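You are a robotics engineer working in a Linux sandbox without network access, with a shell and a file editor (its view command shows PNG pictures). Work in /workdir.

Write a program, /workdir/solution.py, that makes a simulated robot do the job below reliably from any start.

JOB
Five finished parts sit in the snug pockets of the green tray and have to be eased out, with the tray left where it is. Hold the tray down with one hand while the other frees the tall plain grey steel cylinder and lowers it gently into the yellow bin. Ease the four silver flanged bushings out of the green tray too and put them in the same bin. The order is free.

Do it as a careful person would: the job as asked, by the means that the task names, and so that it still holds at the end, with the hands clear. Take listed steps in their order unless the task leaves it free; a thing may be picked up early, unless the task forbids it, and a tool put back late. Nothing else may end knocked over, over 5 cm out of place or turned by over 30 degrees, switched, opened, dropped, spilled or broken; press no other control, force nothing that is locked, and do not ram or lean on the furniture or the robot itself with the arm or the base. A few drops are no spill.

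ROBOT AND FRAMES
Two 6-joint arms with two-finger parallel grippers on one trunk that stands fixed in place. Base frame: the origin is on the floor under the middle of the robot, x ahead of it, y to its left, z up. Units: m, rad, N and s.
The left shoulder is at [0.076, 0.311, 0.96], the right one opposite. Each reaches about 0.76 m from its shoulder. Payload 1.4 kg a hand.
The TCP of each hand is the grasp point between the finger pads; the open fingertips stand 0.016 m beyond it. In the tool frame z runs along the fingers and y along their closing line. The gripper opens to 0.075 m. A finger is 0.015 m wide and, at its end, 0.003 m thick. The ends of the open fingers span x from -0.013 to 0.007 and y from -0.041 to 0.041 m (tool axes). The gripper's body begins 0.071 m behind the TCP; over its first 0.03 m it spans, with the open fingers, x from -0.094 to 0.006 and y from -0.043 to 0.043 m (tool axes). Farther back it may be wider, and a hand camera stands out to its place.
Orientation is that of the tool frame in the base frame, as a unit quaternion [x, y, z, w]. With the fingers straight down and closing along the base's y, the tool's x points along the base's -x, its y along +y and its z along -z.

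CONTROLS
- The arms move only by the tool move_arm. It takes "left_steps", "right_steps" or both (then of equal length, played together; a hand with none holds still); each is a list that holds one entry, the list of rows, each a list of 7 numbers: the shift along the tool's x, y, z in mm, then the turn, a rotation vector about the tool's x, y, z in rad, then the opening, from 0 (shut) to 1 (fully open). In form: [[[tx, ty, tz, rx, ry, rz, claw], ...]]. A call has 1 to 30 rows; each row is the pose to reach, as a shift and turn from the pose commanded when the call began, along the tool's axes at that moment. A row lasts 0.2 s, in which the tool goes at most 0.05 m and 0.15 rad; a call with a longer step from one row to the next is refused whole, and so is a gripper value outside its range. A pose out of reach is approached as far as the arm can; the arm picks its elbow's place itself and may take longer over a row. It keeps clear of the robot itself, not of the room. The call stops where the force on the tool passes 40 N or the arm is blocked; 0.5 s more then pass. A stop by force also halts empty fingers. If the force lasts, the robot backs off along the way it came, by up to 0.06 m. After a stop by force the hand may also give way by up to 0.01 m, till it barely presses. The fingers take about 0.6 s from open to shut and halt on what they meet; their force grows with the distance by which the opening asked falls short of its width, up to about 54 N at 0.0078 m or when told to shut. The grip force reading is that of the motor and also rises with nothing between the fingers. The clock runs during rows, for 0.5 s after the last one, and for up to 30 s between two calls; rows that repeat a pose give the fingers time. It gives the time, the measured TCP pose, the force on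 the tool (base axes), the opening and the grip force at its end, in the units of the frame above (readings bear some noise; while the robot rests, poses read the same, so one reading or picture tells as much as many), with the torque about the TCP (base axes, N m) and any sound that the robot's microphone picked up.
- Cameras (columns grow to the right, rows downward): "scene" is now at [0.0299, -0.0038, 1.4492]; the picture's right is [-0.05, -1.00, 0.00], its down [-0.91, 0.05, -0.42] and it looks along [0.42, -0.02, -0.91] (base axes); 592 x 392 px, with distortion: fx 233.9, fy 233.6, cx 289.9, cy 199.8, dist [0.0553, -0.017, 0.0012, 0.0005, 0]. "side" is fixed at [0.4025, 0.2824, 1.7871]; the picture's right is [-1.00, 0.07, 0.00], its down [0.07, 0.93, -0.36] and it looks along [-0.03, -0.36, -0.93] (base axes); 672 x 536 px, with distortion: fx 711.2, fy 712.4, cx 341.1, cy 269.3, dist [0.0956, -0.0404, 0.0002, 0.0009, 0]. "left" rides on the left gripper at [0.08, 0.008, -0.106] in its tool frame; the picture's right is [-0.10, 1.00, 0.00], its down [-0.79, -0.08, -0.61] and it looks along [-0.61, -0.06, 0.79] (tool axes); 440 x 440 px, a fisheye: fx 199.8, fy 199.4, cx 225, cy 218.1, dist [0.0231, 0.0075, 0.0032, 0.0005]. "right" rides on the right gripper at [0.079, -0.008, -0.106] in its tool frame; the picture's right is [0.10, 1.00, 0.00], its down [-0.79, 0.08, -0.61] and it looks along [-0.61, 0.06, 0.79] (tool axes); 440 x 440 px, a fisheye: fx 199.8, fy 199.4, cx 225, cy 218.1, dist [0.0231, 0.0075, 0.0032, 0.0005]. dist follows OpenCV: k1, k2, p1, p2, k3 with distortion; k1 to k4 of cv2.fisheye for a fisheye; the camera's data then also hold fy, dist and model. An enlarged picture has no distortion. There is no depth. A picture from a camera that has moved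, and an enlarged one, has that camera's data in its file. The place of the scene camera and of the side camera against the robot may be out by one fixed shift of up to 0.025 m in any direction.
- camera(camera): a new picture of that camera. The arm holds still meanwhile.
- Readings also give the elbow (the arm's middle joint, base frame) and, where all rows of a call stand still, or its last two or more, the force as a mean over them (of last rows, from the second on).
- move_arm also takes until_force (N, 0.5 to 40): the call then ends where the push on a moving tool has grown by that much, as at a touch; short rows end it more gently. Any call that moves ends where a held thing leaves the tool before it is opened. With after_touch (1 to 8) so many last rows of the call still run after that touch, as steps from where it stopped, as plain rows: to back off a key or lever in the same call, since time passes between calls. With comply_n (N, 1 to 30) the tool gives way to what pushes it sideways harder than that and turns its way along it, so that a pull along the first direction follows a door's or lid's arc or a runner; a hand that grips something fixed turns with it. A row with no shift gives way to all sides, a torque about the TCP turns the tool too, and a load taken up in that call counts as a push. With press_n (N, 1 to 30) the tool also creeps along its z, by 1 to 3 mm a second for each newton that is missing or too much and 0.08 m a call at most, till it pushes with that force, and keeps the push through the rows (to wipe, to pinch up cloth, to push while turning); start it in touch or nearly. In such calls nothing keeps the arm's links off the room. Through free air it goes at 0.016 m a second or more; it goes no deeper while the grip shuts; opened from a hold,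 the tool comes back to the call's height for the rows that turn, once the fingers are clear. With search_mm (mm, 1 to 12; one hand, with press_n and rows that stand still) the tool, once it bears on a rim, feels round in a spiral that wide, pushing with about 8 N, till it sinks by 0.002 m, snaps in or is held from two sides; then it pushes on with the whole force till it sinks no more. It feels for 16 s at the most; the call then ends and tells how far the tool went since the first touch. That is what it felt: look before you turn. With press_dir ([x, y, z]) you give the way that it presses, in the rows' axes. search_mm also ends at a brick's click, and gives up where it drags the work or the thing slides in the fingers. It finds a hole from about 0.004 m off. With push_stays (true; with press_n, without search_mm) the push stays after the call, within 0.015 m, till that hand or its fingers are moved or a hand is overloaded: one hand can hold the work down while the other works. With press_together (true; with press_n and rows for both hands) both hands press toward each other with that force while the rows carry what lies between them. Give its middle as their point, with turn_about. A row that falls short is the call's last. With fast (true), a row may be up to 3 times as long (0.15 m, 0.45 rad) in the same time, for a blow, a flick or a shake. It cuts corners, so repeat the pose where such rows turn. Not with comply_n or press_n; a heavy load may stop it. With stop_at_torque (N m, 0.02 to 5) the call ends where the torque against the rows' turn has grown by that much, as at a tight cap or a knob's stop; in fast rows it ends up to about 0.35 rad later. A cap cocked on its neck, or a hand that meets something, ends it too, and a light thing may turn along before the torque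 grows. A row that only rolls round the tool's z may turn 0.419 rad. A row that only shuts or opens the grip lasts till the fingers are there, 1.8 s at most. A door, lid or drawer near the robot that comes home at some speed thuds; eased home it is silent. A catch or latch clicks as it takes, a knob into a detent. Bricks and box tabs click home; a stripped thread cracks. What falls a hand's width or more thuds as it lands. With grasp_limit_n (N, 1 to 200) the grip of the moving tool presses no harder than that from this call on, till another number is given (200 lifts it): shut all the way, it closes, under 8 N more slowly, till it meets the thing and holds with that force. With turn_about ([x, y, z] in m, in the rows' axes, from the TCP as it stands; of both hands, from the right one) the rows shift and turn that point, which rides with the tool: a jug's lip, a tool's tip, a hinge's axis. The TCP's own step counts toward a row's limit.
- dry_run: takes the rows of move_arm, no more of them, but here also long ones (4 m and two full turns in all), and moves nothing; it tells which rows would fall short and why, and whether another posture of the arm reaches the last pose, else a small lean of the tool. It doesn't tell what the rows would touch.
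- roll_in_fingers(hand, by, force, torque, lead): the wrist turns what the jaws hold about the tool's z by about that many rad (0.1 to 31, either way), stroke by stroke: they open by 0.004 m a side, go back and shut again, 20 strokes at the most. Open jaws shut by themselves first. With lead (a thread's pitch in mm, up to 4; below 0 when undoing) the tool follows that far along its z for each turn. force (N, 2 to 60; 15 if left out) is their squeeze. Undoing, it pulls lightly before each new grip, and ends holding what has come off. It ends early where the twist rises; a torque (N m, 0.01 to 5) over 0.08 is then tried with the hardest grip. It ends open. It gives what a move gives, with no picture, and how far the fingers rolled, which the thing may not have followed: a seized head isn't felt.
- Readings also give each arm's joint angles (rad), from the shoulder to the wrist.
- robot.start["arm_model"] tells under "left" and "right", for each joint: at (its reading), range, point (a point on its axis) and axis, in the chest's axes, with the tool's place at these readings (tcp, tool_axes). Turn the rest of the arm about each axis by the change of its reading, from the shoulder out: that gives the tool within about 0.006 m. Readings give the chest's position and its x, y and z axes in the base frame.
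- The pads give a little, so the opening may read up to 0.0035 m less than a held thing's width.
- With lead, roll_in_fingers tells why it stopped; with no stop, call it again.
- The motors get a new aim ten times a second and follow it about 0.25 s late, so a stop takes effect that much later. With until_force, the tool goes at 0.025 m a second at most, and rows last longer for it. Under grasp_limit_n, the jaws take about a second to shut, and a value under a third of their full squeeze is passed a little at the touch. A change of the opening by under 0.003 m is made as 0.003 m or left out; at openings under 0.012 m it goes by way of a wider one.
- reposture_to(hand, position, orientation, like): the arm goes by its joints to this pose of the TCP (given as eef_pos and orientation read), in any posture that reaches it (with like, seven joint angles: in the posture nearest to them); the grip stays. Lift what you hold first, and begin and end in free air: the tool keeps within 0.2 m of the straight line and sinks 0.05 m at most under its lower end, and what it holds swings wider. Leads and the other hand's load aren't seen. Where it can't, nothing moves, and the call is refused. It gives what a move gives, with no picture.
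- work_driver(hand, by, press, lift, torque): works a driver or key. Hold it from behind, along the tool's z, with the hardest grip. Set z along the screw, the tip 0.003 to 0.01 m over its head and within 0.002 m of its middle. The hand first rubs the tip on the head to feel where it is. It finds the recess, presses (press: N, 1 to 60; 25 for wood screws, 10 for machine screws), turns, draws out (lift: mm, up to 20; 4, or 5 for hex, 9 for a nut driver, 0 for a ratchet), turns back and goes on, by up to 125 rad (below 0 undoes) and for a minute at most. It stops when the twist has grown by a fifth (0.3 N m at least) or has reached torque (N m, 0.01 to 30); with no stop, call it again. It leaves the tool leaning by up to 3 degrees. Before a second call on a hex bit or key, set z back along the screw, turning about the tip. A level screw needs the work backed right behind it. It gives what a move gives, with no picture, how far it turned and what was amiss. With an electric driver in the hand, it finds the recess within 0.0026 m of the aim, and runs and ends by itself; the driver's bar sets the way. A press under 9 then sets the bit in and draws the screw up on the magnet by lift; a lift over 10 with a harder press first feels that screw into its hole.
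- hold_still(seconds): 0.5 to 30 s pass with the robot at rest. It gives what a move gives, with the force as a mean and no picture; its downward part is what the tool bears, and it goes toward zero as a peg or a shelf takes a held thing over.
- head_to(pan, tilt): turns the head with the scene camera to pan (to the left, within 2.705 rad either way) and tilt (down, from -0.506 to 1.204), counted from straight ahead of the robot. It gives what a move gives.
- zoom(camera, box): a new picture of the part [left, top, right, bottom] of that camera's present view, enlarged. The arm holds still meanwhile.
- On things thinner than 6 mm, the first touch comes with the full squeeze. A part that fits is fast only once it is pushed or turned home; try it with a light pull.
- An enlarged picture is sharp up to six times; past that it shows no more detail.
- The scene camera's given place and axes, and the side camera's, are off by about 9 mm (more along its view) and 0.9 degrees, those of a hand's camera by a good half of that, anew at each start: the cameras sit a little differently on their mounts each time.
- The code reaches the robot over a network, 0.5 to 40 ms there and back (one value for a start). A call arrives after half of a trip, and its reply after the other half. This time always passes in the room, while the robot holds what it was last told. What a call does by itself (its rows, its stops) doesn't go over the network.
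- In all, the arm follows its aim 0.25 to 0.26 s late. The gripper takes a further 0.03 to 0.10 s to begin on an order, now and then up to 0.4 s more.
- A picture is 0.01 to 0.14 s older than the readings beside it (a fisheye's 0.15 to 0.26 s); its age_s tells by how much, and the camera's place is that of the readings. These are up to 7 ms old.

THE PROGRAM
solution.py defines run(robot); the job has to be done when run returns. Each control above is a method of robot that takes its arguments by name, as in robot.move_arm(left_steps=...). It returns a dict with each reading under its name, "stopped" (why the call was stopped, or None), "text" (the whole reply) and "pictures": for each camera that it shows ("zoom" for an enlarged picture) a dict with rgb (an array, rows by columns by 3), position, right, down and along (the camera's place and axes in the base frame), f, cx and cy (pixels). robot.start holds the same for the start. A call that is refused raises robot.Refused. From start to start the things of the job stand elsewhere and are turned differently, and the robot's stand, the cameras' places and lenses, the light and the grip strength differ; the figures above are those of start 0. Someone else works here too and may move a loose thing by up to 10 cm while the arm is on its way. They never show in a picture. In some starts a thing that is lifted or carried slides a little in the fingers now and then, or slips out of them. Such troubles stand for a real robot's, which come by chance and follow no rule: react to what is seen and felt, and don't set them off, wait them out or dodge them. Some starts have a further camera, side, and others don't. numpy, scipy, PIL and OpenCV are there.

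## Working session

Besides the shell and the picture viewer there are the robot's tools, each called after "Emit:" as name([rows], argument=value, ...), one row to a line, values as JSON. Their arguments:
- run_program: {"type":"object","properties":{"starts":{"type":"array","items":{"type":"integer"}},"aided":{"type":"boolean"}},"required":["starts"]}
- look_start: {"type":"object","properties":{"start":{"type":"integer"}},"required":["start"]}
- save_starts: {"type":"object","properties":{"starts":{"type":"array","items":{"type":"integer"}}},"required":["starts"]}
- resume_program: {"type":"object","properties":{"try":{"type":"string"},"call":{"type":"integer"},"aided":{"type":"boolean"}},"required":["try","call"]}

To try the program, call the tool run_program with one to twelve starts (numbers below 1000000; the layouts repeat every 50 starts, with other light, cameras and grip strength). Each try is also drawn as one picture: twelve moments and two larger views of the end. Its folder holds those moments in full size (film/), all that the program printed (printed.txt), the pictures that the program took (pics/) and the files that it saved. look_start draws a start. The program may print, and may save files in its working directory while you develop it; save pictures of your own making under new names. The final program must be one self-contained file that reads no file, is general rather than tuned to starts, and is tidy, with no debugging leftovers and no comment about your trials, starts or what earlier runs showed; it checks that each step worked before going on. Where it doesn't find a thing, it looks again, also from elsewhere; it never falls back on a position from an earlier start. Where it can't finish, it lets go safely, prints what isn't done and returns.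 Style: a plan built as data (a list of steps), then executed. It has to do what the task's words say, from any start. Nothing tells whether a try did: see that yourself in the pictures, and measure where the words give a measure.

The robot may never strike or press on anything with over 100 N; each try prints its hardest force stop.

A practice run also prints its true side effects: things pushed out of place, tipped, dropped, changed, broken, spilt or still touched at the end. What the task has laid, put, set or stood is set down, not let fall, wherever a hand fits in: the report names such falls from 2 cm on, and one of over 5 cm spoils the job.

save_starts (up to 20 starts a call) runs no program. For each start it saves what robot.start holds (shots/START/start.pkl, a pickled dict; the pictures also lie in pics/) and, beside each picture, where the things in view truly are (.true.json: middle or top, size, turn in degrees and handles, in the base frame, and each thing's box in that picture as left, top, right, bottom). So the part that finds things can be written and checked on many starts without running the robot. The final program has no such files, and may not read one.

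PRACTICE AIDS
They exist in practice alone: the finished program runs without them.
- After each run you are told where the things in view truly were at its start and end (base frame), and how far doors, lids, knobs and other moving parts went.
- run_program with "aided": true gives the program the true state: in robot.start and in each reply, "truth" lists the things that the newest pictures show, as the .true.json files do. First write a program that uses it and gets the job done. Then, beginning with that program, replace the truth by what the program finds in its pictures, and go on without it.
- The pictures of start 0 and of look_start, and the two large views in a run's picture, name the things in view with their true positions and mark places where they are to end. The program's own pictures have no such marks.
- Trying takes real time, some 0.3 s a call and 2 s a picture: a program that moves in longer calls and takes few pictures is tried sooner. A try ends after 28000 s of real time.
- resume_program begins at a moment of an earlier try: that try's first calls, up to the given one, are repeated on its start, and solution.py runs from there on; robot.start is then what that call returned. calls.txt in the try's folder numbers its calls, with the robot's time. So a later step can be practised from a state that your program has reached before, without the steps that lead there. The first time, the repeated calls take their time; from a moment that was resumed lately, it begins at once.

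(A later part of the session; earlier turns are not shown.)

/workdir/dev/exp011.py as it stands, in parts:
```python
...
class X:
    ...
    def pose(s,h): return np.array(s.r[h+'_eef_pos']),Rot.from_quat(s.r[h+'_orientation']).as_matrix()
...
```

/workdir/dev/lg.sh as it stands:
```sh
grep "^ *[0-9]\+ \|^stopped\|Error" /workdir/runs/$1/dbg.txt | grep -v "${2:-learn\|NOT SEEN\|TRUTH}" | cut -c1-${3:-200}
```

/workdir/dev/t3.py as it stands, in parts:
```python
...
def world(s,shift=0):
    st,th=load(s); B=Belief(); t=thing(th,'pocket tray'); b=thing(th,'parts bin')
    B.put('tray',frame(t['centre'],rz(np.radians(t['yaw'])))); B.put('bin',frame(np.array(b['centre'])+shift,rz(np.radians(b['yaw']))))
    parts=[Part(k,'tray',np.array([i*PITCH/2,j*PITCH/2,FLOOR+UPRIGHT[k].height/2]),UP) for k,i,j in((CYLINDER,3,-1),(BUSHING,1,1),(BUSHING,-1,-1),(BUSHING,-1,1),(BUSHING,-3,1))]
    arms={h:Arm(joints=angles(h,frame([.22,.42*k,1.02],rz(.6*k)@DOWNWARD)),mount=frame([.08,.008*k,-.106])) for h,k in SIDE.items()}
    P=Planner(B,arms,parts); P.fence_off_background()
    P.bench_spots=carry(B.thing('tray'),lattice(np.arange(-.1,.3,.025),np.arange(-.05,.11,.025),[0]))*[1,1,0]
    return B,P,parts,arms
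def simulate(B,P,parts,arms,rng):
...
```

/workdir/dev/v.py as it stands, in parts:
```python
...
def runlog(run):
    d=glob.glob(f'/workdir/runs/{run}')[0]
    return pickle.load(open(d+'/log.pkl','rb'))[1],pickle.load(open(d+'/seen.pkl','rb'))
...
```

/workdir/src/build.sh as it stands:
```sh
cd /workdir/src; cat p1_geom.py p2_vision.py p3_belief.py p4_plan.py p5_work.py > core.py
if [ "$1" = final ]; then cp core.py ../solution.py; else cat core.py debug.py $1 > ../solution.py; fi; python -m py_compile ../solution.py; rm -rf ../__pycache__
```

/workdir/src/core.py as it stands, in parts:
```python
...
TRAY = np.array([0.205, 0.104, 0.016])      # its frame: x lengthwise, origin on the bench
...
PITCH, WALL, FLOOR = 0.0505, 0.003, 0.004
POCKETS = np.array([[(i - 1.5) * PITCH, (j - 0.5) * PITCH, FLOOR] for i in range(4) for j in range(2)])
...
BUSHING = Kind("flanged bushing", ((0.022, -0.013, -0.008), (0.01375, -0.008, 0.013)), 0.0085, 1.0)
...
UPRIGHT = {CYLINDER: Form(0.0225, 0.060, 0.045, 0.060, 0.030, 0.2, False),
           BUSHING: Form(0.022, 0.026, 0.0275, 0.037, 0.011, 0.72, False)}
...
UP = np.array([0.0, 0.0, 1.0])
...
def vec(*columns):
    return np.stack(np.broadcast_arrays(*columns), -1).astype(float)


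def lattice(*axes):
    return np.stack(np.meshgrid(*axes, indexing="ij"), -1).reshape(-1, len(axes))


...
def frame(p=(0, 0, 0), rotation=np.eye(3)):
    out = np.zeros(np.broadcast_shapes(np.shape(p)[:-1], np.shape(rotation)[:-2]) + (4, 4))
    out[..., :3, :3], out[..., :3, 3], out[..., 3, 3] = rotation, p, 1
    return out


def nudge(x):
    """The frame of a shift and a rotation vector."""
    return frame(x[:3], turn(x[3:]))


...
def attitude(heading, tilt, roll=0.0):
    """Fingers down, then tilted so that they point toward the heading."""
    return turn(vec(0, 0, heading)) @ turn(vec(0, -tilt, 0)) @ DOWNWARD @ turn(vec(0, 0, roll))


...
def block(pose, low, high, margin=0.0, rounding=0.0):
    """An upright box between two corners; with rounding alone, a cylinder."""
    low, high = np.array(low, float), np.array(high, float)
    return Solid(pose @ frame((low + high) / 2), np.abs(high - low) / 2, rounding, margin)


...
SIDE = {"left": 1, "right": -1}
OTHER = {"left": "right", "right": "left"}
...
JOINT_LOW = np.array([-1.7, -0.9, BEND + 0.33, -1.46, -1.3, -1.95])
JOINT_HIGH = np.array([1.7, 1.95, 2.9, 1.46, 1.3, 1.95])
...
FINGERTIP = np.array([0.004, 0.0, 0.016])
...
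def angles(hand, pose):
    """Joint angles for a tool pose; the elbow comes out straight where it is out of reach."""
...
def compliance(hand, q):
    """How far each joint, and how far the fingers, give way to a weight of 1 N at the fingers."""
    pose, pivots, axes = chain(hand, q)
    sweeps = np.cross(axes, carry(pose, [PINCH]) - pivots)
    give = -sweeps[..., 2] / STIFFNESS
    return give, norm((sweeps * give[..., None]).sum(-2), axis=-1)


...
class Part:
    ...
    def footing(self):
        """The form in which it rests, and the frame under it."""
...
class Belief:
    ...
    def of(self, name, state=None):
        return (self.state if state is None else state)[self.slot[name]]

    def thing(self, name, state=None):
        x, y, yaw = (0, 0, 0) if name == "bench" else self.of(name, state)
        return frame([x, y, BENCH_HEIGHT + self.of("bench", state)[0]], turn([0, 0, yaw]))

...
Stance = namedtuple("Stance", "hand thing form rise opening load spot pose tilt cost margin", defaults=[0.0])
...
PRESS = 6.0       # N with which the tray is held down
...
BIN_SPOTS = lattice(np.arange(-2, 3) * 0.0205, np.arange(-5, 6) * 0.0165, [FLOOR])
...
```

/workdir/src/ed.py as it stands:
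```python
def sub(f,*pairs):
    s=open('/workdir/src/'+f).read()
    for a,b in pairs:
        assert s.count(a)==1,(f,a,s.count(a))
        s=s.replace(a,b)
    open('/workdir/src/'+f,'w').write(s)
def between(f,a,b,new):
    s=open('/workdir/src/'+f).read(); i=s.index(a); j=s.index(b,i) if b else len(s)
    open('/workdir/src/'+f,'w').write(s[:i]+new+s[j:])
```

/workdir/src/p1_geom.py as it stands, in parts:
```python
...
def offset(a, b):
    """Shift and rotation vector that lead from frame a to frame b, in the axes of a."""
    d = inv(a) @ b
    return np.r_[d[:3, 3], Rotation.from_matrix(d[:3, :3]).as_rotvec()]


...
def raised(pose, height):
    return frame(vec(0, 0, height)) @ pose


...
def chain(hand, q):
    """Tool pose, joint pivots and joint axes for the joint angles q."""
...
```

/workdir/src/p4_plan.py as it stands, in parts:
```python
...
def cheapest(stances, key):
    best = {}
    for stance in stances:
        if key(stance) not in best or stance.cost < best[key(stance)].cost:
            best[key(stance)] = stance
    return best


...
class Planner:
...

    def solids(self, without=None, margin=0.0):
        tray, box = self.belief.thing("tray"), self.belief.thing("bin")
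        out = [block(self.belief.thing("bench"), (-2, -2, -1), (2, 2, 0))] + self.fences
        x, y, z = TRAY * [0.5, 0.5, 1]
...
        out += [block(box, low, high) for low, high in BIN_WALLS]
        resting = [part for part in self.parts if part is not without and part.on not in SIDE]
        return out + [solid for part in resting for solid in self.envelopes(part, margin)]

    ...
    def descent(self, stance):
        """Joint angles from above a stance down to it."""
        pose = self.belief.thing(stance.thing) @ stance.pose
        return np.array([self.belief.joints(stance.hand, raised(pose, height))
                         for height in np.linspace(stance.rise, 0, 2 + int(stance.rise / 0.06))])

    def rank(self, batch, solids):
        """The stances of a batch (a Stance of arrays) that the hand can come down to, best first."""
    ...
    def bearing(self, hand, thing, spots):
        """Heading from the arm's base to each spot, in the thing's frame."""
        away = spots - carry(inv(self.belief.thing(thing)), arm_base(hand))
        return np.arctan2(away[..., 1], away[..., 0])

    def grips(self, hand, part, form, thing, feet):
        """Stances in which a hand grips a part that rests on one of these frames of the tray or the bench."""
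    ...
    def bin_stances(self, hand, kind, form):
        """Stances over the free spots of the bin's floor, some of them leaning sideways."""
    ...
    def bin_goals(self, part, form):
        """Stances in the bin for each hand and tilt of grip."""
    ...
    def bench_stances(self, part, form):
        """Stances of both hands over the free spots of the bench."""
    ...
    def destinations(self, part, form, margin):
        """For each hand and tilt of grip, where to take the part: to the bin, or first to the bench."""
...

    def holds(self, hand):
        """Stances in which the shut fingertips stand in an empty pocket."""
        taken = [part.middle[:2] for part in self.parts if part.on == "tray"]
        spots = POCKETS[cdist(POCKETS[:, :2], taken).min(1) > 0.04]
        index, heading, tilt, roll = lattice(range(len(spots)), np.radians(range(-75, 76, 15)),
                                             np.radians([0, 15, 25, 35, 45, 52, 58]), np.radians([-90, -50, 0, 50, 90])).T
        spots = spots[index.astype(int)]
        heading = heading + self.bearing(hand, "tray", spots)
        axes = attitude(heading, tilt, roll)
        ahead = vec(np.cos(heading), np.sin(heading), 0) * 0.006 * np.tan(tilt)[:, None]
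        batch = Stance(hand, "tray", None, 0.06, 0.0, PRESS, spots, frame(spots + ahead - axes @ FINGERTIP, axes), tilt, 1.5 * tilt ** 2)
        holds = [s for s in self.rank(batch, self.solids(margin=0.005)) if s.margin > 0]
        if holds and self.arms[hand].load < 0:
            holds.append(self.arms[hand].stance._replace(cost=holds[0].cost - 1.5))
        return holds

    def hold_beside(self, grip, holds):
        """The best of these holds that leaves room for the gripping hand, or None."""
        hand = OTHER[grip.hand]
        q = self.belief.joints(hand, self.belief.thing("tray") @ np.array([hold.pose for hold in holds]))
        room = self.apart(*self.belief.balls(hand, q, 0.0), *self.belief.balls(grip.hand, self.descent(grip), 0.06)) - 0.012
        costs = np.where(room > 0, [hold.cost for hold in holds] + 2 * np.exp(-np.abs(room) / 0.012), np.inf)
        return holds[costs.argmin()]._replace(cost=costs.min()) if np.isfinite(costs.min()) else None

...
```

```bash
cd /workdir/dev; cat > t8.py <<'E'
from t3 import *
def table(P,h):
    st=P.bin_stances(h,BUSHING,UPRIGHT[BUSHING])
    best=cheapest([x for x in st if x.margin>0],spot_of)
    for row in BIN_SPOTS.reshape(5,-1,3):
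        print(h[0],' '.join(f"{v.cost:4.1f}/{np.degrees(v.tilt):3.0f}/{np.degrees(v.pose[2,1]):3.0f}" if v else '     .      ' for v in [best.get(tuple(r)) for r in row]))
def why(P,p):
    f=p.footing()[0]
    sh=lambda d:' '.join(f"{k[0][0]}{np.degrees(k[1]):.0f}:{v.thing[:2]}({v.spot[0]*1000:.0f},{v.spot[1]*1000:.0f})c{v.cost:.1f}m{v.margin*1000:.1f}" for k,v in d.items())
    bm=lambda L:cheapest([s._replace(cost=s.cost-1000*min(s.margin,.001)+1) for s in L],grasp)
    print(' bin',sh(bm(P.bin_goals(p,f))))
    print(' bench',sh(bm(P.bench_stances(p,f))))
    print(' dest',sh(P.destinations(p,f,0)))
    for h in SIDE:
        g=P.grips(h,p,f,p.on,p.footing()[1][None]); H=P.holds(OTHER[h]); print(' grips',sh(bm(g)),'with hold',sorted({round(np.degrees(x.tilt)) for x in g if H and P.hold_beside(x,H)}))
if __name__=='__main__':
  for s in eval(sys.argv[1]):
    W=B,P,parts,arms=world(s)
    print(s,'bin',B.of('bin').round(3),'tray',B.of('tray').round(3),simulate(*W,np.random.default_rng(s)).split('FAIL')[0])
    print([(p.on,(p.middle*1000).round().tolist()) for p in parts if p.on!='tray'])
    why(P,[p for p in parts if p.on!='bin'][0])
E
export OMP_NUM_THREADS=1 OPENBLAS_NUM_THREADS=1; (python t8.py "[10,19]" > o1.txt & python t8.py "[23,34]" > o2.txt; wait; cat o1.txt o2.txt); for s in 10 19 23 34; do ls -d ../runs/*start$s | tail -1; grep "ROUTE\|SETB" $(ls -d ../runs/*start$s | tail -1)/dbg.txt | cut -c1-260 | head -7; done
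```

```text
10 bin [ 0.491 -0.125  0.401] tray [ 0.57   0.245 -1.571] 
[]
 bin l20:bi(0,33)c21.2m3.7 l30:bi(0,50)c6.5m1.1 l40:bi(0,50)c10.8m4.3 l48:bi(20,-50)c23.7m-3.1 l55:bi(0,-50)c20.6m-0.6 r-20:bi(0,50)c5.5m9.8 r-10:bi(0,50)c5.5m10.0 r0:bi(-41,33)c3.2m7.6 r10:bi(-41,33)c3.2m1.2 r20:bi(-41,33)c7.3m8.8 r30:bi(0,50)c7.0m1.1 r40:bi(0,50)c6.1m2.3 r48:bi(20,66)c7.5m2.0 r55:bi(20,66)c5.3m3.5
 bench l20:be(545,95)c0.6m16.9 l10:be(520,95)c0.6m9.3 l-10:be(520,95)c0.8m14.7 l30:be(520,95)c0.8m18.1 l-20:be(520,95)c0.9m15.6 l0:be(520,95)c0.9m8.7 l40:be(520,95)c1.2m16.4 l48:be(520,95)c1.7m13.4 l55:be(520,95)c2.2m12.8 r40:be(520,95)c2.3m7.4 r48:be(520,95)c2.6m7.5 r30:be(520,95)c3.9m-0.1 r55:be(520,95)c2.9m6.5
 dest l20:be(520,95)c13.9m18.9 l30:bi(0,50)c6.5m1.1 l40:bi(0,50)c10.8m4.3 r-20:bi(0,50)c5.5m9.8 r-10:bi(0,50)c5.5m10.0 r0:bi(-41,33)c3.2m7.6 r10:bi(-41,33)c3.2m1.2 r20:bi(-41,33)c7.3m8.8 r30:bi(0,50)c7.0m1.1 r40:bi(0,50)c6.1m2.3 r48:bi(0,50)c6.9m0.2 r55:bi(20,66)c5.3m3.5 l10:be(520,95)c13.9m9.3 l-10:be(520,95)c14.0m14.7 l-20:be(520,95)c14.1m15.6 l0:be(520,95)c14.1m8.7 l48:be(520,95)c14.9m13.4 l55:be(520,95)c15.4m12.8
 grips l20:tr(76,-25)c0.5m18.1 l10:tr(76,-25)c0.5m9.8 l30:tr(76,-25)c0.9m14.0 l-10:tr(76,-25)c0.9m15.0 l0:tr(76,-25)c1.0m12.9 l-20:tr(76,-25)c1.1m16.0 l40:tr(76,-25)c1.3m16.5 l48:tr(76,-25)c1.8m15.6 l55:tr(76,-25)c2.2m12.9 with hold []
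 grips r48:tr(76,-25)c9.7m-3.9 r55:tr(76,-25)c9.0m-3.2 with hold [48, 55]
19 bin [ 0.537 -0.205 -0.175] tray [ 0.57   0.048 -1.571] C:h35R55/0(2) | =R40/10(2) | =R55/10(3) | h45R48/8(3) | 
[('bin', [-1.0, 84.0, 34.0]), ('bin', [-1.0, 18.0, 17.0]), ('bin', [42.0, -84.0, 17.0]), ('bin', [1.0, -51.0, 17.0])]
 bin r-20:bi(-41,-16)c2.8m6.0 r-10:bi(-41,-16)c1.9m9.1 r0:bi(-41,-16)c2.0m5.3 r10:bi(-41,-16)c1.4m1.2 r20:bi(-41,-16)c1.4m5.4 r30:bi(-41,-16)c2.4m9.0 r40:bi(41,-16)c2.9m6.2 r48:bi(41,-16)c3.0m3.1 r55:bi(41,-16)c3.2m1.1
 bench l40:be(670,148)c1.0m12.2 l48:be(670,148)c1.3m12.2 l55:be(670,148)c2.0m4.8 r48:be(670,-2)c2.8m1.2 r55:be(670,48)c4.7m1.6
 dest r-20:bi(-41,-16)c2.8m6.0 r-10:bi(-41,-16)c1.9m9.1 r0:bi(-41,-16)c2.0m5.3 r10:bi(-41,-16)c1.4m1.2 r20:bi(-41,-16)c1.4m5.4 r30:bi(-41,-16)c2.4m9.0 r40:bi(41,-16)c2.9m6.2 r48:bi(41,-16)c3.0m3.1 r55:bi(41,-16)c3.2m1.1
 grips l30:tr(-76,25)c1.7m5.2 l40:tr(-76,25)c2.0m6.0 l48:tr(-76,25)c2.4m5.4 l20:tr(-76,25)c2.6m1.1 l55:tr(-76,25)c3.0m4.8 with hold [20, 30, 40, 48, 55]
 grips r55:tr(-76,25)c3.2m3.5 r48:tr(-76,25)c4.8m-0.4 with hold []
23 bin [ 0.477 -0.003 -1.693] tray [ 0.52   0.206 -1.571] h25R55/0(1) | 
[('bin', [1.0, 66.0, 17.0])]
 bin l0:bi(0,-82)c3.4m0.3 l10:bi(0,-82)c1.8m10.0 l20:bi(0,-82)c2.3m6.5 l30:bi(0,16)c2.2m10.0 l40:bi(0,-82)c4.7m0.3 l48:bi(0,0)c5.1m5.6 l55:bi(0,0)c5.5m3.6 r0:bi(41,-66)c4.5m4.9 r10:bi(0,-82)c1.9m10.0 r20:bi(20,16)c2.2m5.3 r30:bi(0,16)c2.2m10.0 r40:bi(0,16)c3.3m1.1 r48:bi(0,0)c5.0m5.6 r55:bi(0,0)c5.2m3.6
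 bench l30:be(620,181)c1.1m10.6 l40:be(620,181)c1.6m9.2 l48:be(620,181)c2.1m7.2 l55:be(620,306)c2.5m9.4
 dest l0:bi(0,-82)c2.7m0.3 l10:bi(0,-82)c1.8m10.0 l20:bi(0,-82)c2.3m6.5 l30:bi(0,16)c2.2m10.0 l40:bi(0,-82)c4.0m0.3 l48:bi(0,0)c5.1m5.6 l55:bi(0,0)c5.5m3.6 r0:bi(41,-33)c4.4m0.7 r10:bi(0,-82)c1.9m10.0 r20:bi(20,16)c2.2m5.3 r30:bi(0,16)c2.2m10.0 r40:bi(0,16)c3.3m1.1 r48:bi(0,0)c5.0m5.6 r55:bi(0,0)c5.2m3.6
 grips l0:tr(76,-25)c0.6m18.0 l-10:tr(76,-25)c0.7m17.4 l10:tr(76,-25)c0.8m7.8 l-20:tr(76,-25)c1.0m16.8 l40:tr(76,-25)c1.4m16.1 l48:tr(76,-25)c1.7m17.4 l30:tr(76,-25)c3.0m-0.0 l55:tr(76,-25)c2.2m12.4 l20:tr(76,-25)c2.3m2.3 with hold []
 grips  with hold []
34 bin [ 0.487  0.066 -2.758] tray [ 0.252  0.413 -0.785] 
[]
 bin l-10:bi(0,-66)c8.4m8.5 l0:bi(0,-82)c2.4m10.0 l10:bi(0,-82)c2.3m10.0 l20:bi(0,-82)c2.8m6.5 l30:bi(0,33)c2.5m10.0 l40:bi(0,66)c2.1m4.8 l48:bi(0,66)c1.8m8.0 l55:bi(0,66)c1.9m6.8 r10:bi(20,33)c8.4m0.7 r20:bi(20,33)c3.8m0.7 r30:bi(0,33)c2.9m6.5 r40:bi(0,33)c3.6m1.1 r48:bi(0,-82)c4.2m0.7 r55:bi(-20,-82)c4.1m2.1
 bench l0:be(376,289)c0.0m30.0 l10:be(411,325)c0.1m28.1 l-10:be(358,272)c0.1m29.4 l20:be(411,325)c0.2m23.8 l-20:be(340,254)c0.3m27.4 l30:be(411,360)c0.6m19.2 l40:be(429,307)c1.0m19.0 l48:be(429,307)c1.4m18.0 l55:be(446,325)c1.9m16.9 r40:be(358,236)c2.2m5.4 r48:be(358,236)c2.5m4.8 r55:be(358,236)c2.8m6.0 r30:be(376,219)c5.6m-0.9
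 dest l-10:be(358,272)c7.4m29.4 l0:bi(0,-82)c2.4m10.0 l10:bi(0,-82)c2.3m10.0 l20:bi(0,-82)c2.8m6.5 l30:bi(0,33)c2.5m10.0 l40:bi(0,66)c2.1m4.8 l48:bi(0,66)c1.8m8.0 l55:bi(0,66)c1.9m6.8 r10:bi(20,33)c8.1m0.7 r20:bi(20,33)c3.5m0.7 r30:bi(0,33)c2.9m6.5 r40:bi(0,33)c3.6m1.1 r48:bi(0,-82)c3.9m0.7 r55:bi(-20,-82)c4.1m2.1 l-20:be(358,272)c7.7m27.6
 grips l0:tr(76,-25)c0.2m18.3 l-10:tr(76,-25)c0.3m17.8 l10:tr(76,-25)c0.3m15.4 l-20:tr(76,-25)c0.5m17.1 l20:tr(76,-25)c0.6m10.0 l30:tr(76,-25)c1.0m9.8 l40:tr(76,-25)c1.5m8.5 l48:tr(76,-25)c1.9m8.5 l55:tr(76,-25)c2.5m9.4 with hold []
 grips r55:tr(76,-25)c10.0m-3.5 r48:tr(76,-25)c11.0m-4.6 with hold [48, 55]
../runs/019_start10
 30 ROUTE steel cylinder tray | left tray [75.8 25.2  4. ] tilt 25 side 0 cost 1.9 | right tray [-75.8  25.2   4. ] tilt 55 side 0 cost 1.6 | right bin [ 17.5 -25.8   4. ] tilt 55 side 0 cost 1.4 3.2s
 54 SETBACK move_arm was refused: row 1 steps farther than a row can; nothing moved
 54 SETBACK move_arm was refused: row 1 steps farther than a row can; nothing moved
 54 SETBACK move_arm was refused: row 1 steps farther than a row can; nothing moved
 54 SETBACK move_arm was refused: row 1 steps farther than a row can; nothing moved
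 54 SETBACK move_arm was refused: row 1 steps farther than a row can; nothing moved
../runs/019_start19
 25 ROUTE steel cylinder tray | left tray [75.8 25.2  4. ] tilt 25 side 0 cost 2.1 | right tray [-75.8  25.2   4. ] tilt 30 side 0 cost 2.1 | right bin [  0.  -25.8   4. ] tilt 30 side 0 cost 1.5 2.2s
 42 SETBACK the right hand does not see the tray
 43 ROUTE steel cylinder tray | left tray [75.8 25.2  4. ] tilt 25 side 0 cost 0.5 | right tray [-75.8  25.2   4. ] tilt 30 side 0 cost 2.3 | right bin [  0.  -25.8   4. ] tilt 30 side 0 cost 1.5 2.3s
 46 SETBACK the right hand does not see the tray
 47 ROUTE steel cylinder tray | left tray [75.8 25.2  4. ] tilt 25 side 0 cost 0.5 | right tray [-75.8  25.2   4. ] tilt 30 side 0 cost 2.4 | right bin [  0.  -25.8   4. ] tilt 30 side 0 cost 1.5 2.4s
 50 SETBACK the right hand does not see the tray
 51 ROUTE steel cylinder tray | left tray [75.8 25.2  4. ] tilt 25 side 0 cost 0.5 | right tray [-75.8  25.2   4. ] tilt 30 side 0 cost 2.5 | right bin [  0.  -25.8   4. ] tilt 30 side 0 cost 1.5 2.3s
../runs/019_start23
 41 SETBACK no hand can take the steel cylinder from the tray toward the bin
 42 SETBACK no hand can take the steel cylinder from the tray toward the bin
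 43 SETBACK no hand can take the steel cylinder from the tray toward the bin
 44 SETBACK no hand can take the steel cylinder from the tray toward the bin
 45 SETBACK no hand can take the steel cylinder from the tray toward the bin
../runs/008_start34grep: ../runs/008_start34/dbg.txt: No such file or directory
```

```bash
cd /workdir/dev; cat > t9.py <<'E'
from t3 import *
np.set_printoptions(precision=1,suppress=True,linewidth=200)
for s in eval(sys.argv[1]):
    B,P,parts,arms=world(s); hand='right'
    print(s)
    for drop in (0,1):
      if drop: del parts[1]
      taken=[p.middle[:2] for p in parts]
      spots0=POCKETS[cdist(POCKETS[:, :2], taken).min(1) > 0.04]
      spots0=np.vstack([spots0[spots0[:,0]>0]]+([] if drop else [[(.101,.025,.017),(.101,0,.017),(.0505,-.0505,.017),(.025,-.0505,.017),(.101,-.0505,.017),(.101,.0505,.017),(.0758,-.0505,.017)]]))
      for sp in spots0:
        heading, tilt, roll = lattice(np.radians(range(-75, 76, 5)), np.radians([0, 15, 25, 35, 45, 52, 58,65,72]), np.radians([-110,-90,-70, -50,-25, 0,25, 50,70, 90,110])).T
        spots=sp+0*tilt[:,None]
        h = heading + P.bearing(hand, "tray", spots)
        axes = attitude(h, tilt, roll)
        poses=frame(spots - axes @ FINGERTIP, axes)
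        b=Stance(hand,'tray',None,.06,0,PRESS,spots,poses,tilt,0)
        q=P.descent(b); play=np.minimum(q - JOINT_LOW, JOINT_HIGH - q).min(0); jm=(play * [0.1, 0.1, 0.04, 0.1, 0.1, 0.1]).min(1)
        room=np.min([P.room(hand,l,0,P.solids()) for l in q],0)
        m=np.minimum(jm,room.min(1)+.002); i=m.argmax()
        print('  ',drop,sp*1000,'n',(m>0).sum(),'best',np.degrees([heading[i],tilt[i],roll[i]]),'joint %.1f room %.1f'%(jm[i]*1000,room[i].min()*1000),room[i].argmin(),'maxjoint %.1f'%(jm.max()*1000))
E
python t9.py "[10,23,34]"; bash lg.sh 019_start10 | sed -n 18,50p; grep -h "blocked" ../runs/*/dbg.txt | cut -c1-200 | head
```

```text
10
   0 [ 25.2 -25.2   4. ] n 0 best [  0.  52. -90.] joint 8.2 room -2.1 8 maxjoint 21.2
   0 [75.8 25.2  4. ] n 0 best [ 5. 52. 70.] joint -3.4 room -5.5 13 maxjoint 20.8
   0 [101.  25.  17.] n 48 best [ 0. 52.  0.] joint 4.3 room -0.2 7 maxjoint 27.7
   0 [101.   0.  17.] n 87 best [-5. 45. 25.] joint 2.4 room -0.1 7 maxjoint 33.0
   0 [ 50.5 -50.5  17. ] n 275 best [  0.  45. -25.] joint 2.1 room -0.1 6 maxjoint 33.3
   0 [ 25.  -50.5  17. ] n 208 best [ 0. 52.  0.] joint 5.2 room -0.2 8 maxjoint 28.1
   0 [101.  -50.5  17. ] n 441 best [  0.  25. 110.] joint 6.3 room 0.3 7 maxjoint 42.2
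   0 [101.   50.5  17. ] n 26 best [ 5. 58.  0.] joint 2.4 room -0.4 7 maxjoint 21.3
   0 [ 75.8 -50.5  17. ] n 164 best [-45.  65.  50.] joint 25.2 room -0.8 18 maxjoint 38.0
   1 [ 25.2 -25.2   4. ] n 0 best [  0.  52. -90.] joint 8.2 room -2.1 8 maxjoint 21.2
   1 [25.2 25.2  4. ] n 0 best [-75.   0. -90.] joint -13.2 room -8.8 13 maxjoint 5.2
   1 [75.8 25.2  4. ] n 0 best [ 5. 52. 70.] joint -3.4 room -5.5 13 maxjoint 20.8
23
   0 [ 25.2 -25.2   4. ] n 8 best [-40.  52.   0.] joint 7.9 room 2.3 8 maxjoint 38.9
   0 [75.8 25.2  4. ] n 0 best [ -65.   58. -110.] joint -13.2 room -14.7 12 maxjoint 38.9
   0 [101.  25.  17.] n 0 best [ -5.  35. -50.] joint 7.3 room -7.2 18 maxjoint 43.8
   0 [101.   0.  17.] n 0 best [25. 58. 70.] joint 31.5 room -12.1 12 maxjoint 45.3
   0 [ 50.5 -50.5  17. ] n 60 best [ -20.   25. -110.] joint 5.8 room 0.3 6 maxjoint 45.2
   0 [ 25.  -50.5  17. ] n 95 best [   0.   25. -110.] joint 10.4 room 0.3 8 maxjoint 43.9
   0 [101.  -50.5  17. ] n 22 best [-55.  52. -50.] joint 8.2 room -0.5 7 maxjoint 46.2
   0 [101.   50.5  17. ] n 0 best [  5.  35. -50.] joint -2.2 room -8.8 12 maxjoint 39.2
   0 [ 75.8 -50.5  17. ] n 20 best [-50.  65. -50.] joint 17.8 room -0.8 8 maxjoint 46.0
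   1 [ 25.2 -25.2   4. ] n 8 best [-40.  52.   0.] joint 7.9 room 2.3 8 maxjoint 38.9
   1 [25.2 25.2  4. ] n 0 best [ -25.   52. -110.] joint 1.6 room -10.8 18 maxjoint 29.9
   1 [75.8 25.2  4. ] n 0 best [ -65.   58. -110.] joint -13.2 room -14.7 12 maxjoint 38.9
34
   0 [ 25.2 -25.2   4. ] n 0 best [ 25.  45. -90.] joint 4.6 room -7.9 18 maxjoint 23.5
   0 [75.8 25.2  4. ] n 0 best [10. 65. 90.] joint 0.9 room -8.0 0 maxjoint 15.1
   0 [101.  25.  17.] n 45 best [  0.  52. 110.] joint 7.9 room -0.9 7 maxjoint 20.7
   0 [101.   0.  17.] n 106 best [10. 52. 25.] joint 2.0 room -0.4 7 maxjoint 28.2
   0 [ 50.5 -50.5  17. ] n 71 best [-5. 45.  0.] joint 3.4 room 0.1 8 maxjoint 34.7
   0 [ 25.  -50.5  17. ] n 20 best [ 5. 52.  0.] joint 11.7 room -0.2 8 maxjoint 31.3
   0 [101.  -50.5  17. ] n 322 best [20. 45.  0.] joint 11.7 room 0.2 8 maxjoint 40.3
   0 [101.   50.5  17. ] n 11 best [-10.  58.  90.] joint 2.7 room -1.3 7 maxjoint 10.8
   0 [ 75.8 -50.5  17. ] n 5 best [ 0. 72. 70.] joint 35.7 room -1.4 8 maxjoint 37.7
   1 [ 25.2 -25.2   4. ] n 0 best [ 25.  45. -90.] joint 4.6 room -7.9 18 maxjoint 23.5
   1 [25.2 25.2  4. ] n 0 best [-75.   0. -90.] joint -13.2 room -1.1 0 maxjoint 3.6
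   1 [75.8 25.2  4. ] n 0 best [10. 65. 90.] joint 0.9 room -8.0 0 maxjoint 15.1
 52   slide right z 48.9 err [0.3 0.1 2.7] defl [ 0. 16.  7. -9.  5. -1.] F [-0.5, 0.4, 1.1] gap 0.06
 53   slide right z 48.9 err [ 0.1 -0.1  1.9] defl [ -0.  15.   5. -11.   4.   0.] F [-2.2, -3.2, 1.5] gap 0.06
 54 SETBACK move_arm was refused: row 1 steps farther than a row can; nothing moved
 54 SETBACK move_arm was refused: row 1 steps farther than a row can; nothing moved
 54 SETBACK move_arm was refused: row 1 steps farther than a row can; nothing moved
 54 SETBACK move_arm was refused: row 1 steps farther than a row can; nothing moved
 54 SETBACK move_arm was refused: row 1 steps farther than a row can; nothing moved
stopped in row 14 (right hand): the arm was blocked; the commanded pose is now the measured one
 53 SETBACK the right arm stopped short: stopped in row 14 (right hand): the arm was blocked; the commanded pose is now the measured one
stopped in row 8 (right hand): the arm was blocked; the commanded pose is now the measured one
 55 SETBACK the right arm stopped short: stopped in row 8 (right hand): the arm was blocked; the commanded pose is now the measured one
stopped in row 8 (right hand): the arm was blocked; the commanded pose is now the measured one
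 57 SETBACK the right arm stopped short: stopped in row 8 (right hand): the arm was blocked; the commanded pose is now the measured one
```

```bash
cd /workdir/src; cat > /tmp/e.py <<'E'
from ed import *
between('p4_plan.py','    def holds(self','    def hold_beside','''    def holds(self, hand):
        """Stances in which the shut fingers stand in an empty pocket or, at arm's length, lie on its near wall."""
        taken = [part.middle[:2] for part in self.parts if part.on == "tray"]
        spots = POCKETS[cdist(POCKETS[:, :2], taken).min(1) > 0.04]
        index, heading, tilt, roll = lattice(range(len(spots)), np.radians(range(-70, 71, 10)),
                                             np.radians([0, 15, 25, 35, 45, 52, 58, 65]), np.radians([-90, -50, 0, 50, 90])).T
        spots = spots[index.astype(int)]
        heading = heading + self.bearing(hand, "tray", spots)
        axes, ahead = attitude(heading, tilt, roll), vec(np.cos(heading), np.sin(heading), 0)
        on_floor = spots + 0.006 * ahead * np.tan(tilt)[:, None]
        on_wall = spots - 0.018 * ahead / np.abs(ahead).max(1, keepdims=True) + UP * (TRAY[2] - FLOOR - 0.004)
        holds = []
        for tips, extra, walls in ((on_floor, 0, True), (on_wall, np.where(tilt > 0.85, 3, np.inf), False)):
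            batch = Stance(hand, "tray", None, 0.06, 0.0, PRESS, spots, frame(tips - axes @ FINGERTIP, axes), tilt, 1.5 * tilt ** 2 + extra)
            holds += [s for s in self.rank(batch, self.solids(margin=0.005, walls=walls)) if s.margin > 0 and s.cost < np.inf]
        if holds and self.arms[hand].load < 0:
            holds.append(self.arms[hand].stance._replace(cost=min(hold.cost for hold in holds) - 1.5))
        return holds

''')
sub('p4_plan.py',('''        out += [block(tray, (i * PITCH - WALL / 2, -y, 0), (i * PITCH + WALL / 2, y, z), margin) for i in range(-2, 3)]
        out += [block(tray, (-x, i * PITCH - WALL / 2, 0), (x, i * PITCH + WALL / 2, z), margin) for i in range(-1, 2)]
''','''        if walls:
            out += [block(tray, (i * PITCH - WALL / 2, -y, 0), (i * PITCH + WALL / 2, y, z), margin) for i in range(-2, 3)]
            out += [block(tray, (-x, i * PITCH - WALL / 2, 0), (x, i * PITCH + WALL / 2, z), margin) for i in range(-1, 2)]
'''),('def solids(self, without=None, margin=0.0)','def solids(self, without=None, margin=0.0, walls=True)'))
E
PYTHONPATH=. python /tmp/e.py; cat p1_geom.py p2_vision.py p3_belief.py p4_plan.py > core.py; cd ../dev; export OMP_NUM_THREADS=1 OPENBLAS_NUM_THREADS=1; (python t8.py "[10,19,47]" > o1.txt 2>&1 & python t3.py "[23,34,19,47,49]" > o2.txt; wait; cat o1.txt o2.txt)
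```

```text
10 bin [ 0.491 -0.125  0.401] tray [ 0.57   0.245 -1.571] C:h65L30/0(6) | =L40/15(9) | =L20R40/10(2) | h45L20R40/30(4) | h45L20R40/30(4)
[('bin', [-2.0, 48.0, 34.0]), ('bin', [21.0, -66.0, 17.0]), ('bin', [20.0, -18.0, 17.0]), ('bin', [-43.0, -16.0, 17.0]), ('bin', [-43.0, -68.0, 17.0])]
Traceback (most recent call last):
  File "/workdir/dev/t8.py", line 21, in <module>
    why(P,[p for p in parts if p.on!='bin'][0])
          ~~~~~~~~~~~~~~~~~~~~~~~~~~~~~~~~~^^^
IndexError: list index out of range
23 C:h65L10/0(2) | =L20/14(2) | h25R55/0(3) | h52L20/10(2) | =L20/10(1) 20s
34 FAIL[('s', 'tray', [(144, 203, 0), (8, 35, 32)]), ('f', 'tray', [(81, 1355, 0), (0, 250, 32)]), ('f', 'tray', [(28, 1355, 0), (0, 250, 32)]), ('f', 'tray', [(70, 1355, 0), (0, 250, 32)]), ('f', 'tray', [(61, 1355, 0), (0, 250, 32)])] 46s
19 C:h35R55/0(2) | =R40/10(2) | h52R40/10(3) | =R48/12(3) | =R55/10(3) 13s
47 C:h25R-9/0(2) | h35R20/10(1) | =R48/13(2) | =R48/8(2) | h52R40/10(1) 27s
49 C:h25R40/0(4) | =R55/10(3) | h52R48/18(2) | =R55/12(1) | h35L30R20/10(1) 20s
```

```bash
cd /workdir/dev; grep -l "blocked" ../runs/*/dbg.txt; for r in 019_start4 019_start12 019_start21 019_start6; do echo $r; bash lg.sh $r | grep -A9 -m1 "gap 0.04[45]" | cut -c1-170; done
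```

```text
../runs/019_start12/dbg.txt
019_start4
 51   slide right z 75.1 err [ 0.1 -0.1 -8.4] defl [  0. -81. -47. -69.  14.   2.] F [1.7, 2.9, -11.9] gap 0.0445
 52   slide right z 115.8 err [-1.6 -1.2 -8.2] defl [ -0. -72. -61. -72.  15.   1.] F [-0.1, -0.1, -10.1] gap 0.0445
 54  travel right t 100.6 err [ 0.2  1.2 -1.2] gap 0.0445
 57   slide right z 196.2 err [-1.   0.9 -2. ] defl [ -4. -35. -43. -96. -23.  -1.] F [-3.7, -0.4, -8.9] gap 0.0445
 58   slide right z 131.2 err [-0.9  1.4 -0.4] defl [ -1. -27. -28. -94. -23.   3.] F [0.8, -0.1, -5.2] gap 0.0445
 60   slide right z 76.2 err [-1.4  1.  -0.8] defl [ -1. -28. -25. -95. -19.  -1.] F [1.1, -0.9, -5.0] gap 0.0445
 62   slide right z 63.2 err [-0.6  0.2  0.4] defl [  0. -26. -21. -99. -20.   2.] F [-0.8, 0.5, -4.7] gap 0.0445
 63   slide right z 55.2 err [-1.  1.  0.] defl [   1.  -28.  -19. -102.  -22.    5.] F [0.7, 0.1, -5.7] gap 0.0445
 64   slide right z 51.2 err [-0.7 -0.2  0.9] defl [  -1.  -24.  -21. -101.  -20.    1.] F [-0.3, 0.5, -4.9] gap 0.0445
 65   slide right z 47.2 err [-0.4  1.8  2.9] defl [  -0.  -20.  -29. -102.  -19.    2.] F [-3.2, -1.7, -3.5] gap 0.0445
019_start12
 58   slide right z 114.9 err [ 0.9  1.3 -5.9] defl [  0. -74. -40. -45.  -1.   2.] F [-0.1, 0.2, -8.8] gap 0.0444
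 60  travel right t 121.6 err [ 0.5 -0.9 -3.8] gap 0.0444
 63   slide right z 196.7 err [ 1.4 -0.8 -4.9] defl [  -0.  -71.  -29. -119.   -4.   -6.] F [4.7, 4.5, -7.7] gap 0.0444
 64   slide right z 131.7 err [0.1 0.9 3.3] defl [   1.  -34.  -18. -138.    4.   -1.] F [0.9, 0.5, -4.5] gap 0.0444
 66   slide right z 131.7 err [1.1 1.2 2.8] defl [   3.  -35.  -25. -122.    9.    5.] F [0.5, 0.1, -4.4] gap 0.0444
 67   slide right z 76.7 err [ 0.4 -0.7  2.2] defl [  -1.  -31.  -28. -125.    8.   -0.] F [0.2, 0.5, -5.6] gap 0.0444
 69   slide right z 63.7 err [1.3 0.4 4. ] defl [  -2.  -30.  -32. -123.   13.   -1.] F [-0.3, 0.5, -3.4] gap 0.0444
 70   slide right z 67.8 err [-12.7  -9.4 -19. ] defl [ -1. -18. -11. -43.   1.   0.] F [0.8, 1.7, -3.2] gap 0.0444
 72   slide right z 194.9 err [-0.1 -0.3 -2.8] defl [  1. -15. -11.   9.  -1.  -0.] F [1.8, 1.5, -2.3] gap 0.0595
 73 ROUTE flanged bushing tray | right tray [-75.8  25.2   4. ] tilt 45 side 31 cost 4.2 | left tray [-25.2 -25.2   4. ] tilt 10 side 0 cost 2.1 | left bin [17.5  8.6  4.
019_start21
019_start6
 62   slide right z 76.1 err [-3.7 -1.5 -8.8] defl [ -0. -75. -36. -52.  -7.  -0.] F [0.3, -0.6, -10.4] gap 0.0445
 63   slide right z 116.4 err [-3.3 -1.6 -9. ] defl [ -1. -75. -37. -49.  -3.  -0.] F [0.5, 0.0, -10.3] gap 0.0445
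 65  travel right t 107.3 err [-3.4 -0.2 -4. ] gap 0.0445
 68   slide right z 197.1 err [-3.3  1.3 -3.1] defl [ -0. -52. -26. -48. -29.   7.] F [5.3, 1.0, -6.6] gap 0.0445
 69   slide right z 132.1 err [-3.9 -0.9 -1.7] defl [ -1. -27. -24. -54. -25.  -0.] F [5.0, 2.4, -6.1] gap 0.0445
 71   slide right z 132.1 err [-2.8  1.2  0.1] defl [  1. -27. -30. -58. -28.  -2.] F [-4.9, -1.3, -6.8] gap 0.0445
 72   slide right z 77.1 err [-3.4 -0.9 -1.6] defl [ -3. -27. -23. -50. -23.  -1.] F [0.8, 0.3, -6.1] gap 0.0445
 74   slide right z 77.1 err [-3.  -0.1 -2.9] defl [  4. -54. -34. -47. -25.  -2.] F [-1.3, -0.2, -10.3] gap 0.0445
 75   slide right z 64.1 err [-3.4 -1.1  0.1] defl [  0. -25. -17. -60. -24.   5.] F [-0.3, -0.4, -4.5] gap 0.0445
 76   slide right z 56.1 err [-3.6 -0.1  0.2] defl [ -1. -24. -18. -58. -22.   3.] F [4.3, 0.9, -7.0] gap 0.0445
```

```bash
cd /workdir/dev; bash lg.sh 019_start12 | sed -n 14,34p | cut -c1-230; cat > t9.py <<'E'
from v import *
for run in ['019_start12','019_start4','019_start6','019_start16']:
    try: calls,seen=runlog(run)
    except: continue
    aim={}
    out=[]
    for n,(c,_,k,r) in enumerate(calls):
        if c=='reposture_to': aim[k['hand']]=frame(k['position'],Rotation.from_quat(k['orientation']).as_matrix())
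        if c=='move_arm':
            h=list(k)[0][:-6]
            if h not in aim: continue
            rows=np.array(k[h+'_steps'][0]); 
            i=int(r['stopped'].split()[3])-1 if r['stopped'] else -1
            a=aim[h]@nudge(rows[i,:6]/[1000,1000,1000,1,1,1]); aim[h]=a
            lead=a[:3,3]-r[h+'_eef_pos']; q=angles(h,frame(r[h+'_eef_pos'],Rotation.from_quat(r[h+'_orientation']).as_matrix()))
            if norm(lead)>.066 or r['stopped']: out.append(f"{n+1}{h[0]} {norm(lead)*1000:.0f}/{7.3*compliance(h,q)[1]*1000:.0f} g{r[h+'_finger_gap']*1000:.0f}{'STOP' if r['stopped'] else ''}")
    print(run,' | '.join(out))
E
python t9.py
```

```text
 43  travel right t 88.8 err [-2.5  1.1 -1. ] gap 0.06
 46   slide right z 114.9 err [ 0.1 -0.7 -5.8] defl [  3. -23.  11.  -4.  -5.   1.] F [1.2, 6.0, -1.9] gap 0.06
 47   slide right z 87.9 err [0.  0.2 2.1] defl [ 3. 14.  9. -8. -2. -4.] F [-0.1, 0.8, 2.1] gap 0.06
 49   slide right z 49.9 err [-0.3 -2.   1.2] defl [  0.  22. -11.   2.  -0.   1.] F [-2.9, -4.9, 1.9] gap 0.06
 50   slide right z 49.9 err [-1.5  0.4  1.5] defl [ 1. 15. -8.  1.  0. -0.] F [-2.9, -6.8, 1.8] gap 0.06
 52 !! t: 101.2
stopped in row 14 (right hand): the arm was blocked; the commanded pose is now the measured one
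 53 SETBACK the right arm stopped short: stopped in row 14 (right hand): the arm was blocked; the commanded pose is now the measured one
 54 !! t: 104.6
stopped in row 8 (right hand): the arm was blocked; the commanded pose is now the measured one
 55 SETBACK the right arm stopped short: stopped in row 8 (right hand): the arm was blocked; the commanded pose is now the measured one
 56 !! t: 108.0
stopped in row 8 (right hand): the arm was blocked; the commanded pose is now the measured one
 57 SETBACK the right arm stopped short: stopped in row 8 (right hand): the arm was blocked; the commanded pose is now the measured one
 58   slide right z 114.9 err [ 0.9  1.3 -5.9] defl [  0. -74. -40. -45.  -1.   2.] F [-0.1, 0.2, -8.8] gap 0.0444
 60  travel right t 121.6 err [ 0.5 -0.9 -3.8] gap 0.0444
 63   slide right z 196.7 err [ 1.4 -0.8 -4.9] defl [  -0.  -71.  -29. -119.   -4.   -6.] F [4.7, 4.5, -7.7] gap 0.0444
 64   slide right z 131.7 err [0.1 0.9 3.3] defl [   1.  -34.  -18. -138.    4.   -1.] F [0.9, 0.5, -4.5] gap 0.0444
 66   slide right z 131.7 err [1.1 1.2 2.8] defl [   3.  -35.  -25. -122.    9.    5.] F [0.5, 0.1, -4.4] gap 0.0444
 67   slide right z 76.7 err [ 0.4 -0.7  2.2] defl [  -1.  -31.  -28. -125.    8.   -0.] F [0.2, 0.5, -5.6] gap 0.0444
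 69   slide right z 63.7 err [1.3 0.4 4. ] defl [  -2.  -30.  -32. -123.   13.   -1.] F [-0.3, 0.5, -3.4] gap 0.0444
019_start12 52r 104/82 g44STOP | 54r 144/71 g45STOP | 56r 128/61 g44STOP | 58r 67/55 g44 | 60r 76/69 g44 | 63r 77/70 g44 | 98l 2/19 g0STOP
019_start4 51r 87/70 g44 | 52r 86/69 g44
019_start6 62r 67/49 g44
019_start16 61r 83/69 g44 | 62r 83/68 g44 | 64r 80/79 g44
```

```bash
cd /workdir; sed -n 50,59p runs/019_start12/calls.txt | cut -c1-150; cp solution.py /tmp/old_solution.py; cat > solution.py <<'E'
import numpy as np
from scipy.spatial.transform import Rotation as R
def run(robot):
    r=robot.hold_still(seconds=.5)
    Rm=R.from_quat(r['right_orientation']).as_matrix(); down=Rm.T@[0,0,-1.]
    z0=r['right_eef_pos'][2]
    def go(ds):
        r=robot.move_arm(right_steps=[[[*(down*d).tolist(),0,0,0,0] for d in ds]])
        print(len(ds),max(ds),ds[-1],'dz %.1f'%((r['right_eef_pos'][2]-z0)*1000),r['right_contact_force'],r['t'],r['stopped']); return r['stopped']
    up=list(np.arange(1,12)*10.)
    go(up+up[::-1][1:]+[0])
    go(up+[110]*6+up[::-1][1:]+[0])
    go(list(np.arange(1,9)*10.)+[80])
    for i in range(12):
        if go([2,4,4]): break
E
```

```text
50 96.1 s move_arm
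51 97.4 s move_arm
52 101.2 s move_arm
53 101.9 s reposture_to
54 104.6 s move_arm
55 105.3 s reposture_to
56 108.0 s move_arm
57 108.7 s reposture_to
58 110.8 s move_arm
59 110.8 s zoom
```

Emit:
resume_program(try="019_start12", call=51, aided=true)

```text
start 12: the program ran to its end; ended at 123 s after 14 calls; force stops 0; side effects: pack tray is still touched; spare blank is still touched; picture: runs/020_start12/film.png
truly, at the start (base frame, m): pocket tray middle [0.302, 0.363, 0.723], turned -45.0 degrees; steel blank middle [0.338, 0.291, 0.749], turned -45.0 degrees; parts bin middle [0.506, 0.064, 0.777], turned -45.0 degrees; flanged bushing middle [0.266, 0.363, 0.732], turned -45.0 degrees; flanged bushing middle [0.302, 0.398, 0.732], turned -45.0 degrees; flanged bushing middle [0.338, 0.363, 0.732], turned -45.0 degrees; flanged bushing middle [0.266, 0.434, 0.732], turned -45.0 degrees; reject tray middle [0.158, 0.7, 0.735], turned -45.0 degrees; marker pen middle [0.599, 0.462, 0.724], turned -37.0 degrees
truly, at the end (base frame, m): pocket tray middle [0.311, 0.408, 0.723], turned -27.0 degrees; steel blank middle [0.366, 0.353, 0.749], turned -35.0 degrees; parts bin middle [0.506, 0.064, 0.777], turned -45.0 degrees; flanged bushing middle [0.277, 0.397, 0.732], turned -27.0 degrees; flanged bushing middle [0.3, 0.442, 0.732], turned -27.0 degrees; flanged bushing middle [0.345, 0.419, 0.732], turned -27.0 degrees; flanged bushing middle [0.255, 0.465, 0.732], turned -27.0 degrees; marker pen middle [0.599, 0.462, 0.724], turned -37.0 degrees; reject tray middle [0.158, 0.7, 0.735], turned -45.0 degrees; hex key middle [0.655, 0.49, 0.717], turned -57.0 degrees; bench scale middle [0.697, 0.258, 0.724], turned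 -45.0 degrees; bench scale tare button middle [0.675, 0.158, 0.734], slid to -0.0 (shut 0.0, open 0.002)
truly, parts that move: bench scale tare button slides from 0 (shut) to 2 (open) mm: -0 at the start, -0 to -0 on the way, -0 at the end; gauge lifting lever turns from 0 (shut) to 60 (open) degrees: 0 at the start, 0 to 0 on the way, 0 at the end
22 110.0 0 dz 0.6 [4.7, 9.9, -0.7] 103.3 None
28 110.0 0 dz 2.5 [4.3, 8.5, 0.3] 109.4 None
9 80.0 80 dz -4.2 [-3.5, -7.8, 10.8] 111.8 None
3 4 4 dz -4.4 [-2.8, -8.1, 11.2] 112.9 None
3 4 4 dz -4.6 [-3.7, -8.5, 12.7] 114.0 None
3 4 4 dz -4.8 [-3.1, -7.4, 12.7] 115.1 None
3 4 4 dz -5.1 [-2.7, -5.6, 12.9] 116.2 None
3 4 4 dz -5.1 [-3.0, -7.8, 14.5] 117.4 None
3 4 4 dz -5.2 [-1.9, -4.8, 13.5] 118.5 None
3 4 4 dz -5.6 [-2.7, -7.5, 14.4] 119.6 None
3 4 4 dz -5.6 [-2.1, -6.5, 14.5] 120.7 None
3 4 4 dz -5.9 [-3.1, -6.8, 14.5] 121.8 None
3 4 4 dz 0.2 [-1.6, -5.0, 1.9] 123.5 stopped in row 3 (right hand): the arm was blocked; the commanded pose is now the measured one
```

```bash
cd /workdir; cat src/p1_geom.py > solution.py; cat >> solution.py <<'E'
np.set_printoptions(precision=0,suppress=True,linewidth=200)
def run(robot):
    h='right'
    rd=lambda r:frame(r[h+'_eef_pos'],Rotation.from_quat(r[h+'_orientation']).as_matrix())
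    r=robot.hold_still(seconds=.5); S={'aim':rd(r)}; T0=rd(r)
    robot.reposture_to(hand=h,position=r[h+'_eef_pos'],orientation=r[h+'_orientation'])
    def go(seq):
        q=np.array([angles(h,raised(T0,z/1000)) for z,f in seq]); a=q-compliance(h,q)[0]*np.array(seq)[:,1:]
        P=chain(h,a)[0]
        r=robot.move_arm(right_steps=[[[*(offset(S['aim'],p)*[1000,1000,1000,1,1,1]).tolist(),0] for p in P]]); S['aim']=P[-1]
        T=rd(r); o=offset(T,P[-1])
        print(seq[-1],'at',(T-T0)[:3,3]*1000,'lead %.0f ang %.0f'%(norm(o[:3])*1000,norm(o[3:])*1000),(a[-1]-angles(h,T))*1000,r['right_contact_force'],r['stopped']); return r['stopped']
    go([(0,f) for f in range(1,8)]+[(z,8.5) for z in range(4,44,4)]+[(40,8.5),(40,7.5),(40,6.5),(40,6),(40,6)])
    for f in np.arange(6.5,12,.5):
        if go([(40,f)]*2): return
    for z in range(50,100,10):
        if go([(z,f)]): return
E
```

```text
(no output)
```

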